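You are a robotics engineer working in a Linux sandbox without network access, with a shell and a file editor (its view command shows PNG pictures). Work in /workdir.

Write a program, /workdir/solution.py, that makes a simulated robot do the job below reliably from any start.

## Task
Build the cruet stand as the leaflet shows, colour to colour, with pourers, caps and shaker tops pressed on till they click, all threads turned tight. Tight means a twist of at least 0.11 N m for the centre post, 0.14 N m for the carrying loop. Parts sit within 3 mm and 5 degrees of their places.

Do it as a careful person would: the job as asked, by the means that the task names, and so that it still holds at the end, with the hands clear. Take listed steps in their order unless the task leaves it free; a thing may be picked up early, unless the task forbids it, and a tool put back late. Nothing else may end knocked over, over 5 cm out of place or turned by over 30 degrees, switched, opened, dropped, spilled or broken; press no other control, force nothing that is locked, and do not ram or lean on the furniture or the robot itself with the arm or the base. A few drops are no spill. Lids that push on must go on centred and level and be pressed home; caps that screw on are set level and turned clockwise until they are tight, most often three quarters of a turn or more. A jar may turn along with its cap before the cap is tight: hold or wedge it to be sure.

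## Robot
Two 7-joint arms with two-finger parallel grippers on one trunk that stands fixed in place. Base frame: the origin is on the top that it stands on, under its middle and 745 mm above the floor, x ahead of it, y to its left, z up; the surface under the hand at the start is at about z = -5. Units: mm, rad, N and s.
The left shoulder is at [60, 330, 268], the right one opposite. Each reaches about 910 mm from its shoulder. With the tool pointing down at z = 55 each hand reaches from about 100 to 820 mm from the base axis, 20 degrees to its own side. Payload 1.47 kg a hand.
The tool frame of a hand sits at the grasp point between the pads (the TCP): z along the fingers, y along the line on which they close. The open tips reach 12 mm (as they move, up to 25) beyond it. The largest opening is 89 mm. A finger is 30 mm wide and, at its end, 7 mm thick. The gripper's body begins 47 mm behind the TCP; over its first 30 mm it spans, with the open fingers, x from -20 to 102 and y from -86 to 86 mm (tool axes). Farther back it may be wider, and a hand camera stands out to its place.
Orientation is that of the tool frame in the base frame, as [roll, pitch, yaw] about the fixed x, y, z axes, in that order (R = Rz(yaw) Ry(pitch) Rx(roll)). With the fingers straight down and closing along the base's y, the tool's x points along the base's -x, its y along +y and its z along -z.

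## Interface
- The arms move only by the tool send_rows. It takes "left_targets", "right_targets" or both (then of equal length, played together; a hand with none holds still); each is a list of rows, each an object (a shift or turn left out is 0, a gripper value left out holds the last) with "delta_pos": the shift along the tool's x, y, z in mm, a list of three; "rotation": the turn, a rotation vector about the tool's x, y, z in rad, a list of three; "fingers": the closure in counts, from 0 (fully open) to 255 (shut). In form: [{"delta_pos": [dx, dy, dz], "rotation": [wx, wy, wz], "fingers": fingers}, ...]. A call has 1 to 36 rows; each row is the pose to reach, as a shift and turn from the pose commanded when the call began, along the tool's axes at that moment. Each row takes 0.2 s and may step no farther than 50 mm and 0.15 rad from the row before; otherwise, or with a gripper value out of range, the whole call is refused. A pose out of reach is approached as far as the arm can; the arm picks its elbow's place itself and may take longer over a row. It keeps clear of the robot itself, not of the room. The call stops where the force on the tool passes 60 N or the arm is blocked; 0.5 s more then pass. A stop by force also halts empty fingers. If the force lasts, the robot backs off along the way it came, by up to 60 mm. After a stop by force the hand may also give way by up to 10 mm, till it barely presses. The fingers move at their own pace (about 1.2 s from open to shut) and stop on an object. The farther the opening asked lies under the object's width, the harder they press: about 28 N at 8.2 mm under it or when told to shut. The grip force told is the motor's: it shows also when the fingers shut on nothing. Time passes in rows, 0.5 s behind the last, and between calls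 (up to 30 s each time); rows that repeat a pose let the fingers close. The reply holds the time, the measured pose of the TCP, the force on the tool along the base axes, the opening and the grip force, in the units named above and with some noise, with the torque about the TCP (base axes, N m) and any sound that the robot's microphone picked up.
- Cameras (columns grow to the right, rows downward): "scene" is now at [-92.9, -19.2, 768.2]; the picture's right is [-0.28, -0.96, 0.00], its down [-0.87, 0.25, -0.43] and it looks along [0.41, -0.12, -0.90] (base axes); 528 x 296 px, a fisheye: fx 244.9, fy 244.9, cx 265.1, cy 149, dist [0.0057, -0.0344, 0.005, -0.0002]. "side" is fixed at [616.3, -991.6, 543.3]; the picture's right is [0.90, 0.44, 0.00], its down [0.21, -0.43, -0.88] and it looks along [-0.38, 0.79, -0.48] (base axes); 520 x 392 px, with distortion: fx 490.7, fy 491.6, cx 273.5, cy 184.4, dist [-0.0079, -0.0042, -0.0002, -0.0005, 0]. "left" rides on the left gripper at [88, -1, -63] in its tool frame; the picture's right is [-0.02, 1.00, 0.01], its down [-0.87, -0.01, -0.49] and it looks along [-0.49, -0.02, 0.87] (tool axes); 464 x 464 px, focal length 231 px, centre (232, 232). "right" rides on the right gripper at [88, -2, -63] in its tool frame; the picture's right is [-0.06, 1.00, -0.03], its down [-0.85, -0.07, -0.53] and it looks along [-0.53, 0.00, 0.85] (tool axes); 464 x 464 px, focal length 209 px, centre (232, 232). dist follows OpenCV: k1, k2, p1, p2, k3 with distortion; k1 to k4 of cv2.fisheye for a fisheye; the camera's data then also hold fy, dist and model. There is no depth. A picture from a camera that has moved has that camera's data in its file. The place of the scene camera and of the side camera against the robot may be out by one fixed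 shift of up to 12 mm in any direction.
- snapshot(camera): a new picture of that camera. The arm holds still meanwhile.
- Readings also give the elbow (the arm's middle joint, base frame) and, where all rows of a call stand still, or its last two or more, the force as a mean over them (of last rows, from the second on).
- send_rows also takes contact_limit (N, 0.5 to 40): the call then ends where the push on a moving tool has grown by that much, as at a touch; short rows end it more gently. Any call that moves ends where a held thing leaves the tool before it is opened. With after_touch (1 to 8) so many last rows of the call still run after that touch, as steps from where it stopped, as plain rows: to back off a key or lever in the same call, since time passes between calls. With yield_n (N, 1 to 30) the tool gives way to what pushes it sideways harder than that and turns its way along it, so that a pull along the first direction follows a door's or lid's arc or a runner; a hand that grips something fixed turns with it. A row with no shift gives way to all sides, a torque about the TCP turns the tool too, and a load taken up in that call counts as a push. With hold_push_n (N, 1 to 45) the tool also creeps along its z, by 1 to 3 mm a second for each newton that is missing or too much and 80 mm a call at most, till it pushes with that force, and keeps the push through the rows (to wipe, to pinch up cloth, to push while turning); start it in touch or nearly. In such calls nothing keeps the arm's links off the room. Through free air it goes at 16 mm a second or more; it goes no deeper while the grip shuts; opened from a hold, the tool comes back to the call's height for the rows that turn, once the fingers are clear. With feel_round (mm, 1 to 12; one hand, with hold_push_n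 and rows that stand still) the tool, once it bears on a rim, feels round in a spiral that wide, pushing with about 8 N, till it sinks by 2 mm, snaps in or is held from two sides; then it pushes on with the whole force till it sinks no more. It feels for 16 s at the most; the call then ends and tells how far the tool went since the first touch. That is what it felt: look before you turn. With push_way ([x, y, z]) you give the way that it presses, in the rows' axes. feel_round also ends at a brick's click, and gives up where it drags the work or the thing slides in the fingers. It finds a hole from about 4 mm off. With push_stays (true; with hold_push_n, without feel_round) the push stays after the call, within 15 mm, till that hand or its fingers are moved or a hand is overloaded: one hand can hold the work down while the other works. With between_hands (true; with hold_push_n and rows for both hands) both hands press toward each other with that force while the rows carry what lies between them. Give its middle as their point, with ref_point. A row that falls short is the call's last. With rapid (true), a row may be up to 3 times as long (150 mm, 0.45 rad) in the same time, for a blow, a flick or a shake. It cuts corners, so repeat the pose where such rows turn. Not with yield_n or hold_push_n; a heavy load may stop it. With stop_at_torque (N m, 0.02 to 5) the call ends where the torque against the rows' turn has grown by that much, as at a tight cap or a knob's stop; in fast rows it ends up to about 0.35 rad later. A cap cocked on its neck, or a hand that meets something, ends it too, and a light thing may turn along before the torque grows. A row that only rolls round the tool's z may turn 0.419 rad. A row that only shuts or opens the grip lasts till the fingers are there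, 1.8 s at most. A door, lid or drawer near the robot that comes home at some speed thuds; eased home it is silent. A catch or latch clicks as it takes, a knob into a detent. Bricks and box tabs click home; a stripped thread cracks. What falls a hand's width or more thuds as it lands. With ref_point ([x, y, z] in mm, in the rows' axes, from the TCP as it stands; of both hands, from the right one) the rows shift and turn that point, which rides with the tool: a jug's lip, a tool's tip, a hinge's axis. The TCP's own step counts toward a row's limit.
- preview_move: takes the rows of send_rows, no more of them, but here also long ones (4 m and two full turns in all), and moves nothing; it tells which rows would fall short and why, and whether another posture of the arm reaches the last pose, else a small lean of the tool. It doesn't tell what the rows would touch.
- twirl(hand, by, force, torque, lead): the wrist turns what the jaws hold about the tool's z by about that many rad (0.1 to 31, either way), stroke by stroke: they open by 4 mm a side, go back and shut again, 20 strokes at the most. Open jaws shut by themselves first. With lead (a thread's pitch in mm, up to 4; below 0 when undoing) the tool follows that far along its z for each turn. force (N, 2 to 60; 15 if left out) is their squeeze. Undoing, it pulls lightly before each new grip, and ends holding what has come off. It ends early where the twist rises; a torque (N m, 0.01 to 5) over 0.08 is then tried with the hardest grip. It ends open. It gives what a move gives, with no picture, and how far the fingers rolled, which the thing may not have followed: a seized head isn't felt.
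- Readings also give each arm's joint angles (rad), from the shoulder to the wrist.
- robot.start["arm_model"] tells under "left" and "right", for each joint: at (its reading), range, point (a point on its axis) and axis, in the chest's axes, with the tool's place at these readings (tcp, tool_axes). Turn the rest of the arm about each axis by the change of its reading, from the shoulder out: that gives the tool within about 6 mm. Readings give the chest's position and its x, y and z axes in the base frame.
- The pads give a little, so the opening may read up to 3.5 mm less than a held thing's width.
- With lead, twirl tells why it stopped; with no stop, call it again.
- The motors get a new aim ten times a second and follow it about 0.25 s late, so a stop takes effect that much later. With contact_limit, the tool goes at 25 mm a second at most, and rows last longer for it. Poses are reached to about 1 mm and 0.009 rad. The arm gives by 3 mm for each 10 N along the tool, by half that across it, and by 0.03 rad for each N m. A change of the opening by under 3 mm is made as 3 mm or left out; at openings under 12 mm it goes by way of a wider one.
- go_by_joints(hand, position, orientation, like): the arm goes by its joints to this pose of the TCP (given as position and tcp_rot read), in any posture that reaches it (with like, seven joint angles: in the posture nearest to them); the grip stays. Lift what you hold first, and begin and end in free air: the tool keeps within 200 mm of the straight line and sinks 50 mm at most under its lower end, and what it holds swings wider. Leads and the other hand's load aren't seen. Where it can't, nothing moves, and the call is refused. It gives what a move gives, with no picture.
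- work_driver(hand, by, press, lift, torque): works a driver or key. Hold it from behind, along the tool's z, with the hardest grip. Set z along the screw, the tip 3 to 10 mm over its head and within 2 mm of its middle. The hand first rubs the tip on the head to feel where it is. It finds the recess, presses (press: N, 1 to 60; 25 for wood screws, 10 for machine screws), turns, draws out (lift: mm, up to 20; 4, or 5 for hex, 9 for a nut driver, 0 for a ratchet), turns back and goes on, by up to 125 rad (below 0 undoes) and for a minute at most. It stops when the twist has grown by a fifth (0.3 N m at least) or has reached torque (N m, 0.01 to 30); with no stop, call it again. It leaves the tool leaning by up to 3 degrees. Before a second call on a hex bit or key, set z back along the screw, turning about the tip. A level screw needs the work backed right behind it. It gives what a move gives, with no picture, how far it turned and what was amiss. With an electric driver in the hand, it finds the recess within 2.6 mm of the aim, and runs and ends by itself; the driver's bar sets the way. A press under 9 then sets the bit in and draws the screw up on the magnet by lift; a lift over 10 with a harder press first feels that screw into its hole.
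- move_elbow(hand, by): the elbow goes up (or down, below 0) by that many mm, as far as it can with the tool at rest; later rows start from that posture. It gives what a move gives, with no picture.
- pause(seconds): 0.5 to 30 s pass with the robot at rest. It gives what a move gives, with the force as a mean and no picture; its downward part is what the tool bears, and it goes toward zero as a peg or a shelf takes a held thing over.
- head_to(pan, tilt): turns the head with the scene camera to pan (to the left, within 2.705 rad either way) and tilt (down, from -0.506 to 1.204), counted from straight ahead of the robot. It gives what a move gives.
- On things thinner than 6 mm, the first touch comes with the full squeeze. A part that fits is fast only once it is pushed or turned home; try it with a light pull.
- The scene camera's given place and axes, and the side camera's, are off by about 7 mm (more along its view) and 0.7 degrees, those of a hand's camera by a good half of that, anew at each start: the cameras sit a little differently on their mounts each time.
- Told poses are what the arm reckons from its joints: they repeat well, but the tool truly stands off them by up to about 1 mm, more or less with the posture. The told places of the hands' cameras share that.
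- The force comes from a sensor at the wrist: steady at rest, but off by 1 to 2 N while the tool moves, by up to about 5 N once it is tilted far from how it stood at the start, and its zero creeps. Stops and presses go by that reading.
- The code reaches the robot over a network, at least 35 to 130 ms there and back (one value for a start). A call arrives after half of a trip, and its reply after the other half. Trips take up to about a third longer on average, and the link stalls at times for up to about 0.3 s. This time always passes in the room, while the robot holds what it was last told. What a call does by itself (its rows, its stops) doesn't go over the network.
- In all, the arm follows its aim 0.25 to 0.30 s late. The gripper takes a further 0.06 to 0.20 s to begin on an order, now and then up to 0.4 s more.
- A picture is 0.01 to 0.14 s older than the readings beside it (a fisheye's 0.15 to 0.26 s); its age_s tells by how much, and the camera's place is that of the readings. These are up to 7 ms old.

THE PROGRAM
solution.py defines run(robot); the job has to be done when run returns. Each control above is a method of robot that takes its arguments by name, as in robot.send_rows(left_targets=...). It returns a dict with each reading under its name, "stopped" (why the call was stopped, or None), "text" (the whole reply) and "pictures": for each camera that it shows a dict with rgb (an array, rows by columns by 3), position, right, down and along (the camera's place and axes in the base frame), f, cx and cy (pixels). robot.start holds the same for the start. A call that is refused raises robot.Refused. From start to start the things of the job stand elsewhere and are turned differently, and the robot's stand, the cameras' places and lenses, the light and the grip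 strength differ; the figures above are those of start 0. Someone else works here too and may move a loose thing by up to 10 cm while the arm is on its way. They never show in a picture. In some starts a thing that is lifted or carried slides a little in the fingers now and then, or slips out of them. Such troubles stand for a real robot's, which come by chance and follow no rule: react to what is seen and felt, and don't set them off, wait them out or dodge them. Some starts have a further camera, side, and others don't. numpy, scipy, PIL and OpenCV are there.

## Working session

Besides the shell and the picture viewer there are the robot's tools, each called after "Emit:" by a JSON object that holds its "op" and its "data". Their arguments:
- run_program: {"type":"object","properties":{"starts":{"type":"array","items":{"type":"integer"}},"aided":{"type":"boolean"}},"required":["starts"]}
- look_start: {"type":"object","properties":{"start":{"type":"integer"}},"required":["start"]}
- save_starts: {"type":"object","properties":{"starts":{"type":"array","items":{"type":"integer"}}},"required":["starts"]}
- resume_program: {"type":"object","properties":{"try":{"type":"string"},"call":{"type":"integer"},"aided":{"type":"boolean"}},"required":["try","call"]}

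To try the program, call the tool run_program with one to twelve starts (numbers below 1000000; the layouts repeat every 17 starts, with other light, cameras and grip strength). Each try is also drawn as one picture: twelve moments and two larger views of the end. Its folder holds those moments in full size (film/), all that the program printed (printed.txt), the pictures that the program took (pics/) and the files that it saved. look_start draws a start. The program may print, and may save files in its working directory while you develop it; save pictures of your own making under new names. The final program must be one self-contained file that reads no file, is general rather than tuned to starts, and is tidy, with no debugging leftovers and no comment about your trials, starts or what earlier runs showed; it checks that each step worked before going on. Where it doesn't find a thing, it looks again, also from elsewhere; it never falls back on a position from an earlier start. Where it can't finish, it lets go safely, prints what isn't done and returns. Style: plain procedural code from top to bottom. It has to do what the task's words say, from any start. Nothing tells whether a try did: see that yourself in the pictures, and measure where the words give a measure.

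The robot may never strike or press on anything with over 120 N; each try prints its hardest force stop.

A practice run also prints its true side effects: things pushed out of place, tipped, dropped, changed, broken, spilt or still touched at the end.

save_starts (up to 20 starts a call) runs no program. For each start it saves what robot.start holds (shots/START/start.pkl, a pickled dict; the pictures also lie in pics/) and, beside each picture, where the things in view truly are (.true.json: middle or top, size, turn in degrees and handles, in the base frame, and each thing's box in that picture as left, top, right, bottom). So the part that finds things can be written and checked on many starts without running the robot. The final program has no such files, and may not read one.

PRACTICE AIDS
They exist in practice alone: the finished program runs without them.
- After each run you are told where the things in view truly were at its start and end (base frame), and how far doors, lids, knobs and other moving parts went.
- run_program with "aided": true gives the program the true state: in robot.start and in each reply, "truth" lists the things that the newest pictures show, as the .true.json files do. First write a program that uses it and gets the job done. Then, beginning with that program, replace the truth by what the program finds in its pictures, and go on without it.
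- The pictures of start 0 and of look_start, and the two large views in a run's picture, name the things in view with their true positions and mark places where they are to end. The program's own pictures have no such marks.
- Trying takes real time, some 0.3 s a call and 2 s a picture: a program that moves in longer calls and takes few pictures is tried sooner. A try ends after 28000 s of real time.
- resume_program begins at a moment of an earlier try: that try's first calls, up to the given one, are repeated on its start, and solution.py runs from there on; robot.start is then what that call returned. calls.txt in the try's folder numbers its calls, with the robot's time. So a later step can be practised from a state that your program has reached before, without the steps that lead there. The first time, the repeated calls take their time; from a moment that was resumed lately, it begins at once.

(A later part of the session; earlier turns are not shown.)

View /tmp/m.png

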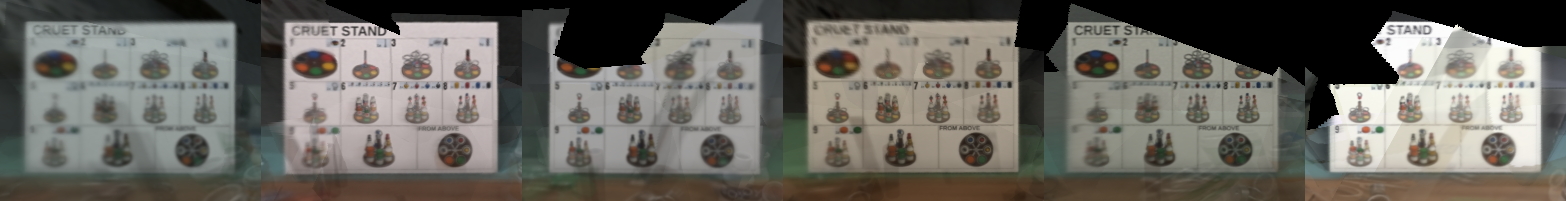

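```bash
cd /workdir/dev && cat build.sh && wc -l p*.py devlog.py && cat p1_head.py devlog.py
```

```text
#!/bin/bash
# build.sh [last part]: concatenates the parts into ../solution.py
cd /workdir/dev
cat p1_head.py devlog.py p[2-8]_*.py > ../solution.py
printf '\n\n' >> ../solution.py
cat ${1:-p9_run.py} >> ../solution.py
python -m pyflakes ../solution.py 2>/dev/null || python -m py_compile ../solution.py
   43 p1_head.py
  343 p2_arm.py
   77 p3_eye.py
  111 p4_shape.py
  221 p5_parts.py
  201 p6_survey.py
  288 p7_grip.py
  230 p8_job.py
   59 p9_run.py
   28 devlog.py
 1601 total
"""Builds the cruet stand in the leaflet's order.

The hand cameras find the parts and are calibrated on the wells of the base. Each part is measured
from close by, taken with a grip that also suits its place, set there by touch, and then checked.
Lengths are in mm, angles in rad and forces in N; places are in the robot's base frame.
"""
from functools import lru_cache

import cv2
import numpy as np
from scipy.spatial.transform import Rotation as Rot

HANDS = ('left', 'right')
UP = np.array([0.0, 0.0, 1.0])

# All that is known in this run: the robot, its last readings, the parts and what stands around.
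W = {}


def unit(v):
    v = np.asarray(v, float)
    return v / (np.linalg.norm(v, axis=-1, keepdims=True) + 1e-12)


def turn(axis, angle):
    return Rot.from_rotvec(unit(axis) * angle).as_matrix()


def heading(angle):
    return np.array([np.cos(angle), np.sin(angle), 0.0])


def bearing(v):
    return np.arctan2(v[1], v[0])


def wrap(angle):
    return (angle + np.pi) % (2 * np.pi) - np.pi


def tool_axes(yaw, tilt=0.0):
    """Fingers down and the camera on the side of yaw; a tilt over 0 raises the camera's side."""
    return turn(UP, yaw) @ turn([0, 1, 0], -tilt) @ np.diag([1.0, -1.0, -1.0])


import time as _time, sys as _sys, pickle as _pickle, copy as _copy  # DEV
np.set_printoptions(suppress=True, linewidth=250, precision=2)  # DEV
_LOG = {'n': 0, 't0': _time.time()}  # DEV


def log(*a):  # DEV
    if 'f' not in _LOG:  # DEV
        _LOG['f'] = open('log.txt', 'w')  # DEV
    a = [round(float(x), 2) if isinstance(x, (float, np.floating)) else x for x in a]  # DEV
    print('[%.1f %d]' % (W.get('reply', {}).get('t', 0), _time.time() - _LOG['t0']), *a, file=_LOG['f'], flush=True)  # DEV


def log_reply(hand, r, aim):  # DEV
    skip = ('t:', 'left_', 'right_', 'chest', 'head ', 'stops so far', 'left joints allow', 'right joints allow')  # DEV
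    p, R = tool_pose(hand)  # DEV
    log('   .', hand, p, 'e', None if aim is None else p - aim[0], 'F', force(hand), 'T', np.array(r[hand + '_wrist_torque']), 'w', opening(hand), r[hand + '_grip_force'], *[l for l in r['text'].split('\n') if not l.startswith(skip)])  # DEV


def keep(view, picture, truth=None):  # DEV
    _LOG['n'] += 1  # DEV
    view['n'] = _LOG['n']  # DEV
    state = {k: W[k] for k in W if k not in ('robot', 'reply', 'arm', 'views')}  # DEV
    state['reply'] = {k: v for k, v in W['reply'].items() if k not in ('pictures', 'text', 'arm_model')}  # DEV
    with open('views.pkl', 'ab') as f:  # DEV
        _pickle.dump(dict(hand=view['hand'], picture={k: v for k, v in picture.items() if k != 'rgb'}, state=state, truth=truth), f)  # DEV
    log('   snap', _LOG['n'], view['hand'])  # DEV
```

```bash
cd /workdir/dev && cat p2_arm.py
```

```text
# ---------------------------------------------------------------- kinematics

def load_arms(start):
    chest = np.array(start['chest position'], float)
    for hand in HANDS:
        model = start['arm_model'][hand]
        axis = unit(model['axis'])
        W['arm'][hand] = dict(
            at=np.array(model['at']), low=np.array(model['range'])[:, 0], high=np.array(model['range'])[:, 1],
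            point=np.array(model['point']) + chest, axis=axis, cross=[np.cross(np.eye(3), a) for a in axis],
            tcp=np.array(model['tcp']) + chest, axes=Rot.from_matrix(np.array(model['tool_axes']).T).as_matrix())


def forward(hand, q):
    """For rows of joint angles: the TCP, the tool's axes, and a point and the axis of each joint."""
    arm, q = W['arm'][hand], np.atleast_2d(q)
    R, shift = np.tile(np.eye(3), (len(q), 1, 1)), np.zeros((len(q), 3))
    points, axes = np.zeros((len(q), 7, 3)), np.zeros((len(q), 7, 3))
    for j in range(7):
        points[:, j] = R @ arm['point'][j] + shift
        axes[:, j] = R @ arm['axis'][j]
        K, angle = arm['cross'][j], (q[:, j] - arm['at'][j])[:, None, None]
        R = R @ (np.eye(3) + np.sin(angle) * K + (1 - np.cos(angle)) * (K @ K))
        shift = points[:, j] - R @ arm['point'][j]
    return R @ arm['tcp'] + shift, R @ arm['axes'], points, axes


EASY_POSTURE = np.array([0, -0.2, 0, 2.1, 0, 1.2, 0])
EASY_WEIGHT = np.array([0.3, 0.6, 0.7, 0.3, 0.45, 0.35, 0.15])


def inverse(hand, p, R, q, steps, relax=0):
    """Joint angles near q for tool poses. The first `relax` steps also draw toward an easy posture."""
    arm, q = W['arm'][hand], np.atleast_2d(q).copy()
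    for step in range(steps):
        tcp, axes, points, joint_axes = forward(hand, q)
        error = np.hstack([(p - tcp) / 250, Rot.from_matrix(R @ axes.transpose(0, 2, 1)).as_rotvec()])
        J = np.concatenate([np.cross(joint_axes, tcp[:, None] - points) / 250, joint_axes], 2)
        pull = np.zeros_like(q)
        if step < relax:
            pull = 0.5 * (np.clip(q, arm['low'] + 0.4, arm['high'] - 0.4) - q) + 0.15 * EASY_WEIGHT ** 2 * (EASY_POSTURE - q)
        rest = error - np.einsum('njk,nj->nk', J, pull)
        dq = pull + (J @ np.linalg.solve(J.transpose(0, 2, 1) @ J + 1e-3 * np.eye(6), rest[:, :, None]))[:, :, 0]
        q += dq / np.maximum(1, np.abs(dq).max(1) / 0.6)[:, None]
        if relax:
            q[:, ::2] = wrap(q[:, ::2])
    return q, (np.linalg.norm(error, axis=1) < 4e-3) & (joint_room(hand, q) > 0.04)


def joint_room(hand, q):
    arm = W['arm'][hand]
    return np.minimum(q - arm['low'], arm['high'] - q).min(-1)


# ---------------------------------------------------------------- clearance

def tip_reach(width):
    """How far the finger tips stand beyond the TCP at an opening."""
    return np.sqrt(55.0 ** 2 - (width / 2 - 9.0) ** 2) - 30.0


def hand_balls(width):
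    """Balls (x, y, z, radius) that fill the hand, in its tool frame; those of the fingers come first."""
    tip, balls = tip_reach(width), []
    for side in (-1, 1):
        balls += [(x, side * (width / 2 + 3.5), tip - z, 3.5) for x in (-12, -4, 4, 12) for z in (3, 12, 23, 35)]
        balls += [(x, side * (width / 2 + 9), tip - z, 5) for x in (-5, 5) for z in (18, 32)]
    for side in (-1, 1):
        balls += [(0, side * (width / 2 + 12), tip - 47, 14), (0, side * (width / 2 + 26), tip - 61, 13),
                  (0, side * (56 + 0.25 * width), -33 - 0.38 * width, 13)]
    for z in (-56, -74, -94, -116, -138):
        back, front = -12 + 0.16 * (z + 56), 21 - 0.08 * (z + 56)
        balls += [(x, y, z, 12) for x in (back, front) for y in (-43, -26, -9, 9, 26, 43)]
        balls += [(4, y, z, 12) for y in ((-43, -26, -9, 9, 26, 43) if z == -56 else (-43, 43))]
    balls += [(x, y, z, 9) for x in (-51, -38) for y in (-16, 0, 16) for z in (-88, -101, -114)]
    balls += [(93, 0, -79, 27), (72, 0, -97, 12), (52, 0, -111, 12), (0, 45, -165, 14), (0, -45, -165, 14)]
    balls += [(0, 0, z, 46) for z in (-165, -200, -235, -268)]
    return np.array(balls, float)


FINGER_BALLS = 40


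def arm_balls(points):
    """Balls round the links from the shoulder to the wrist, for rows of joint points."""
    shoulder, upper, elbow, wrist = points[:, 1], points[:, 2], points[:, 3], points[:, 5]
    middles = [shoulder, (shoulder + upper) / 2, (upper + elbow) / 2]
    middles += [elbow + t * (wrist - elbow) for t in (0.25, 0.5, 0.75, 1.0)]
    return np.stack(middles, 1), np.array([95.0, 85, 105, 100, 85, 70, 68])


def block(middle, half, radius=0.0, axes=np.eye(3)):
    """An obstacle: a box whose edges along its z are rounded by radius, so also a cylinder."""
    return dict(middle=np.array(middle, float), half=np.array(half, float), radius=radius, axes=axes)


def block_distance(b, X):
    d = np.abs((X - b['middle']) @ b['axes']) - b['half']
    x, y, z = d[..., 0], d[..., 1], d[..., 2]
    flat = np.hypot(np.maximum(x, 0), np.maximum(y, 0)) + np.minimum(np.maximum(x, y), 0) - b['radius']
    return np.hypot(np.maximum(flat, 0), np.maximum(z, 0)) + np.minimum(np.maximum(flat, z), 0)


def gaps(X, radii, blocks):
    """The free space round each ball, up to 40 mm."""
    gap = np.full(X.shape[:-1], 40.0)
    middle = X.mean(-2)
    extent = (np.linalg.norm(X - middle[:, None], axis=-1) + radii).max(-1)
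    for b in blocks:
        near = block_distance(b, middle) < extent + 40
        if near.any():
            gap[near] = np.minimum(gap[near], block_distance(b, X[near]) - radii)
    return gap


def tool_gaps(p, R, balls, blocks):
    return gaps(balls[:, :3] @ R.transpose(0, 2, 1) + p[:, None], balls[:, 3], blocks)


def robot_blocks():
    blocks = [block([0, 0, 30], [0, 0, 45], 56), block([0, 0, 105], [78, 26, 22]), block([-35, 0, 450], [45, 0, 380], 30)]
    for hand in HANDS:
        x, y, z = W['arm'][hand]['point'][0]
        blocks += [block([x, y, z / 2], [0, 0, z / 2], 56), block([x, y, 0], [0, 0, 12], 65)]
    return blocks


def foot_gaps(hand, p, R):
    """The robot doesn't let a hand, counted as fully open, into a zone round its arm's foot: the free space toward that."""
    balls = hand_balls(89)[[0, 12, 20, 32, 41, 42, 44, 45, -9]]
    X = balls[:, :3] @ R.transpose(0, 2, 1) + p[:, None] - W['arm'][hand]['point'][0] * [1, 1, 0]
    return (np.minimum(np.linalg.norm(X - 60 * UP, axis=2) - 86, np.hypot(X[..., 0], X[..., 1]) - 66) - balls[:, 3]).min(1)


def posture_gaps(hand, q, blocks, other_q):
    """The least free space of an arm's links, and of its hand toward the robot's own arms."""
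    tcp, axes, points, _ = forward(hand, q)
    links, radii = arm_balls(points)
    gap = gaps(links[:, 2:], radii[2:], blocks).min(1)
    spine = np.array([[0, 0, 0], [0, 0, -90], [90, 0, -80], [0, 0, -170], [0, 0, -260.0]])
    spine_radii = np.array([45.0, 68, 25, 48, 48])
    own = np.concatenate([links, spine @ axes.transpose(0, 2, 1) + tcp[:, None]], 1)
    radii = np.r_[radii, spine_radii]
    gap = np.minimum(gap, (np.linalg.norm(own[:, 6:] - own[:, :1], axis=2) - radii[6:] - 80).min(1))
    tcp, axes, points, _ = forward(other_hand(hand), other_q)
    other = np.vstack([arm_balls(points)[0][0], spine @ axes[0].T + tcp])
    between = np.linalg.norm(own[:, :, None] - other, axis=3) - radii[:, None] - radii
    return np.minimum(gap, between.min((1, 2)))


# ---------------------------------------------------------------- moving

def other_hand(hand):
    return HANDS[1 - HANDS.index(hand)]


def joints(hand):
    return np.array(W['reply'][hand + '_joint angles'], float)


def opening(hand):
    return W['reply'][hand + '_width']


def force(hand):
    return np.array(W['reply'][hand + '_contact_force'], float)


def tool_pose(hand):
    reply = W['reply']
    return np.array(reply[hand + '_position'], float), Rot.from_euler('xyz', reply[hand + '_tcp_rot']).as_matrix()


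def take_reply(hand, reply, aim):
    """Keeps the readings, and the pose that the next rows count from."""
    W['reply'] = reply
    W['clicked'] |= any(line.startswith('heard') and ('snap' in line or 'click' in line) for line in reply['text'].split('\n'))
    p, R = tool_pose(hand)
    astray = aim is None or reply['stopped'] or np.linalg.norm(p - aim[0]) > 2.2 + 0.5 * np.linalg.norm(force(hand))
    W['aim'][hand] = (p, R) if astray else aim
    log_reply(hand, reply, aim)  # DEV
    return reply


def rows_along(hand, poses, step, swing=0.14):
    """Rows that lead through the poses in straight lines."""
    p0, R0 = W['aim'][hand]
    rows, (p1, R1) = [], (p0, R0)
    for p, R in poses:
        w = Rot.from_matrix(R1.T @ R).as_rotvec()
        count = int(max(1, np.ceil(np.linalg.norm(p - p1) / step), np.ceil(np.linalg.norm(w) / swing)))
        for t in np.arange(1, count + 1) / count:
            rotation = Rot.from_matrix(R0.T @ R1) * Rot.from_rotvec(t * w)
            rows.append(dict(delta_pos=(R0.T @ (p1 + t * (p - p1) - p0)).tolist(), rotation=rotation.as_rotvec().tolist()))
        p1, R1 = p, R
    return rows


def slide(hand, p, R=None, step=40.0, swing=0.14, **options):
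    """Moves the tool in a straight line."""
    R = W['aim'][hand][1] if R is None else R
    step = max(step, np.linalg.norm(p - W['aim'][hand][0]) / 35)
    rows = rows_along(hand, [(p, R)], step, swing)
    return take_reply(hand, W['robot'].send_rows(**{hand + '_targets': rows}, **options), (np.array(p), R))


def feel_to(hand, p, R, limit, step=5.0):
    """Moves the tool in a straight line till it bears on something. Gives how far it stays short."""
    way, short = unit(p - W['aim'][hand][0]), np.inf
    for _ in range(6):
        stopped = slide(hand, p, R, step, contact_limit=limit)['stopped']
        before, short = short, (p - tool_pose(hand)[0]) @ way
        if not stopped or before - short < 1:
            break
    return short


def set_opening(hand, width):
    if abs(opening(hand) - width) < 1.5:
        return
    counts = int(np.clip(round(255 * (1 - width / 89.0)), 0, 255))
    take_reply(hand, W['robot'].send_rows(**{hand + '_targets': [dict(fingers=counts)]}), W['aim'][hand])


def leg_gap(hand, q0, q1, balls, blocks):
    """The free space along a straight way in the joints. Where it only opens from a narrow end, that doesn't count."""
    count = int(np.abs(q1 - q0).max() / 0.04) + 4
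    q = np.linspace(q0, q1, count)
    tcp, axes = forward(hand, q)[:2]
    gap = np.minimum(tool_gaps(tcp, axes, balls, blocks).min(1), 15 + posture_gaps(hand, q, blocks, joints(other_hand(hand))))
    gap[foot_gaps(hand, tcp, axes) < -2] = -40
    from_end = 2.0 * np.arange(count)
    return np.where(gap > np.minimum(gap[0] + from_end, gap[-1] + from_end[::-1]) - 4, 40, gap).min()


def raised(hand, q):
    """Postures with the tool higher up or drawn back, as far as the arm can follow."""
    tcp, axes = forward(hand, q)[:2]
    found = []
    for way, steps in ((UP, (70, 140, 210)), (-axes[0, :, 2], (100,))):
        via = q
        for step in steps:
            via, ok = inverse(hand, tcp + step * way, axes, via, 8)
            if not ok[0] or tcp[0, 2] + step > 470:
                break
            found.append(via[0])
    return found


def swing_to(hand, q):
    """One straight way in the joints, in pieces short enough for the robot to take it as it is."""
    way = np.linspace(joints(hand), q, 21)
    tcp, axes = forward(hand, way)[:2]
    bulge = np.linalg.norm(tcp - np.linspace(tcp[0], tcp[-1], 21), axis=1).max()
    if bulge > 150 or tcp[:, 2].min() < min(tcp[0, 2], tcp[-1, 2]) - 35:
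        return swing_to(hand, way[10]) and swing_to(hand, q)
    try:
        reply = W['robot'].go_by_joints(hand=hand, position=tcp[-1].tolist(), like=q.tolist(),
                                        orientation=Rot.from_matrix(axes[-1]).as_euler('xyz').tolist())
    except W['robot'].Refused:
        log('refused', hand, q, joints(hand), _sys.exc_info()[1])  # DEV
        return False
    return not take_reply(hand, reply, (tcp[-1], axes[-1]))['stopped']


def travel(hand, q):
    """Takes the arm to a posture on a way that keeps it, and what it holds, clear of all else."""
    blocks, q0, known = obstacles(), joints(hand), {}
    balls = np.vstack([hand_balls(opening(hand)), held_balls(hand)])
    starts, ends = [[]] + [[a] for a in raised(hand, q0)], [[]] + [[b] for b in raised(hand, q)]
    high = (q0 + q) / 2 * [1, 0, 1, 0, 1, 1, 1] + [0, -0.45, 0, 1.9, 0, 0, 0]
    rest = np.r_[W['park'][hand][:6], high[6]]
    # A part is carried low where that can be done.
    routes = [(9 * len(m) * (hand in W['held']), a + m + b + [q]) for a in starts for b in ends for m in ([], [high], [rest])]
    routes.sort(key=lambda r: r[0] + np.abs(np.diff([q0] + r[1], axis=0)).max(1).sum() + 0.7 * len(r[1]))
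    for wanted in (22, 12, 5):
        for _, route in routes:
            for a, b in zip([q0] + route, route):
                key = a.tobytes() + b.tobytes()
                if key not in known:
                    known[key] = leg_gap(hand, a, b, balls, blocks)
                if known[key] < wanted:
                    break
            else:
                return all(swing_to(hand, via) for via in route)
    log('no route', hand, q0, q)  # DEV
    return False


def choose_parks(y):
    """Postures in which the hands wait, high up and out of the way of work at y."""
    for hand in HANDS:
        x, side, _ = W['arm'][hand]['point'][0]
        place = np.array([x, side, 450]) + 280 * heading(np.clip(y / 300, -0.6, 0.6) * (y * side > 0))
        W['park'][hand] = inverse(hand, place, tool_axes(0), EASY_POSTURE, 30, relax=20)[0][0]


def park(hand):
    q = np.r_[W['park'][hand][:6], np.clip(joints(hand)[6], -2, 2)]
    return np.abs(joints(hand) - q)[:6].max() < 0.05 or travel(hand, q)


def find_postures(hand, p, R, blocks):
    """For paths of tool poses (paths x poses): the best joint angles at the first pose, and their cost.

    The cost is infinite where the arm can't follow a path."""
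    count, length = p.shape[:2]
    wrist = p[:, -1] - 247 * R[:, -1, :, 2] - W['arm'][hand]['point'][0]
    toward = np.arctan2(wrist[:, 1], wrist[:, 0]) * W['arm'][hand]['axis'][0, 2]
    seeds = np.array([[0, -0.2, 0, 2.1, 0, 1.2, 0], [0.8, -0.5, -0.8, 2.4, -0.6, 1.2, 0], [-0.8, -0.5, 0.8, 2.4, 0.6, 1.2, 0],
                      [0, 0.2, 0, 2.1, 2.0, 0.6, -2], [0, 0.2, 0, 2.1, -2.0, 0.6, 2]])
    index = np.repeat(np.arange(count), len(seeds))
    q = np.tile(seeds, (count, 1))
    q[:, 0] += toward[index]
    q, ok = inverse(hand, p[index, -1], R[index, -1], q, 24, relax=19)
    cost = np.zeros(len(q))
    for k in range(length - 1, -1, -1):
        q, index, cost = q[ok], index[ok], cost[ok]
        if not len(q):
            return np.zeros((count, 7)), np.full(count, np.inf)
        before = q
        q, ok = inverse(hand, p[index, k], R[index, k], q, 6)
        gap = posture_gaps(hand, q, blocks, W['park'][other_hand(hand)])
        ok &= (gap > 0) & (foot_gaps(hand, p[index, k], R[index, k]) > 0) & (np.abs(q - before)[:, :6].max(1) < 0.7)
        strain = (((q - EASY_POSTURE) * EASY_WEIGHT) ** 2).sum(1) + 12 * np.maximum(0.3 - joint_room(hand, q), 0)
        cost = np.maximum(cost, strain + 0.06 * (40 - gap) + 8 * np.maximum(0.7 - q[:, 3], 0))
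    cost = np.where(ok, cost + 0.3 * np.abs(q - joints(hand)).max(1), np.inf)
    best_q, best = np.zeros((count, 7)), np.full(count, np.inf)
    order = np.argsort(-cost)
    best_q[index[order]], best[index[order]] = q[order], cost[order]
    return best_q, best


def begin(robot):
    W.clear()
    W.update(robot=robot, reply=robot.start, arm={}, aim={}, park={}, held={}, parts={}, mounted=[], fixtures=[], missed=[], clicked=False,
             mount={hand: np.zeros(6) for hand in HANDS})
    load_arms(robot.start)
    for hand in HANDS:
        W['aim'][hand] = tool_pose(hand)
    choose_parks(0)
```

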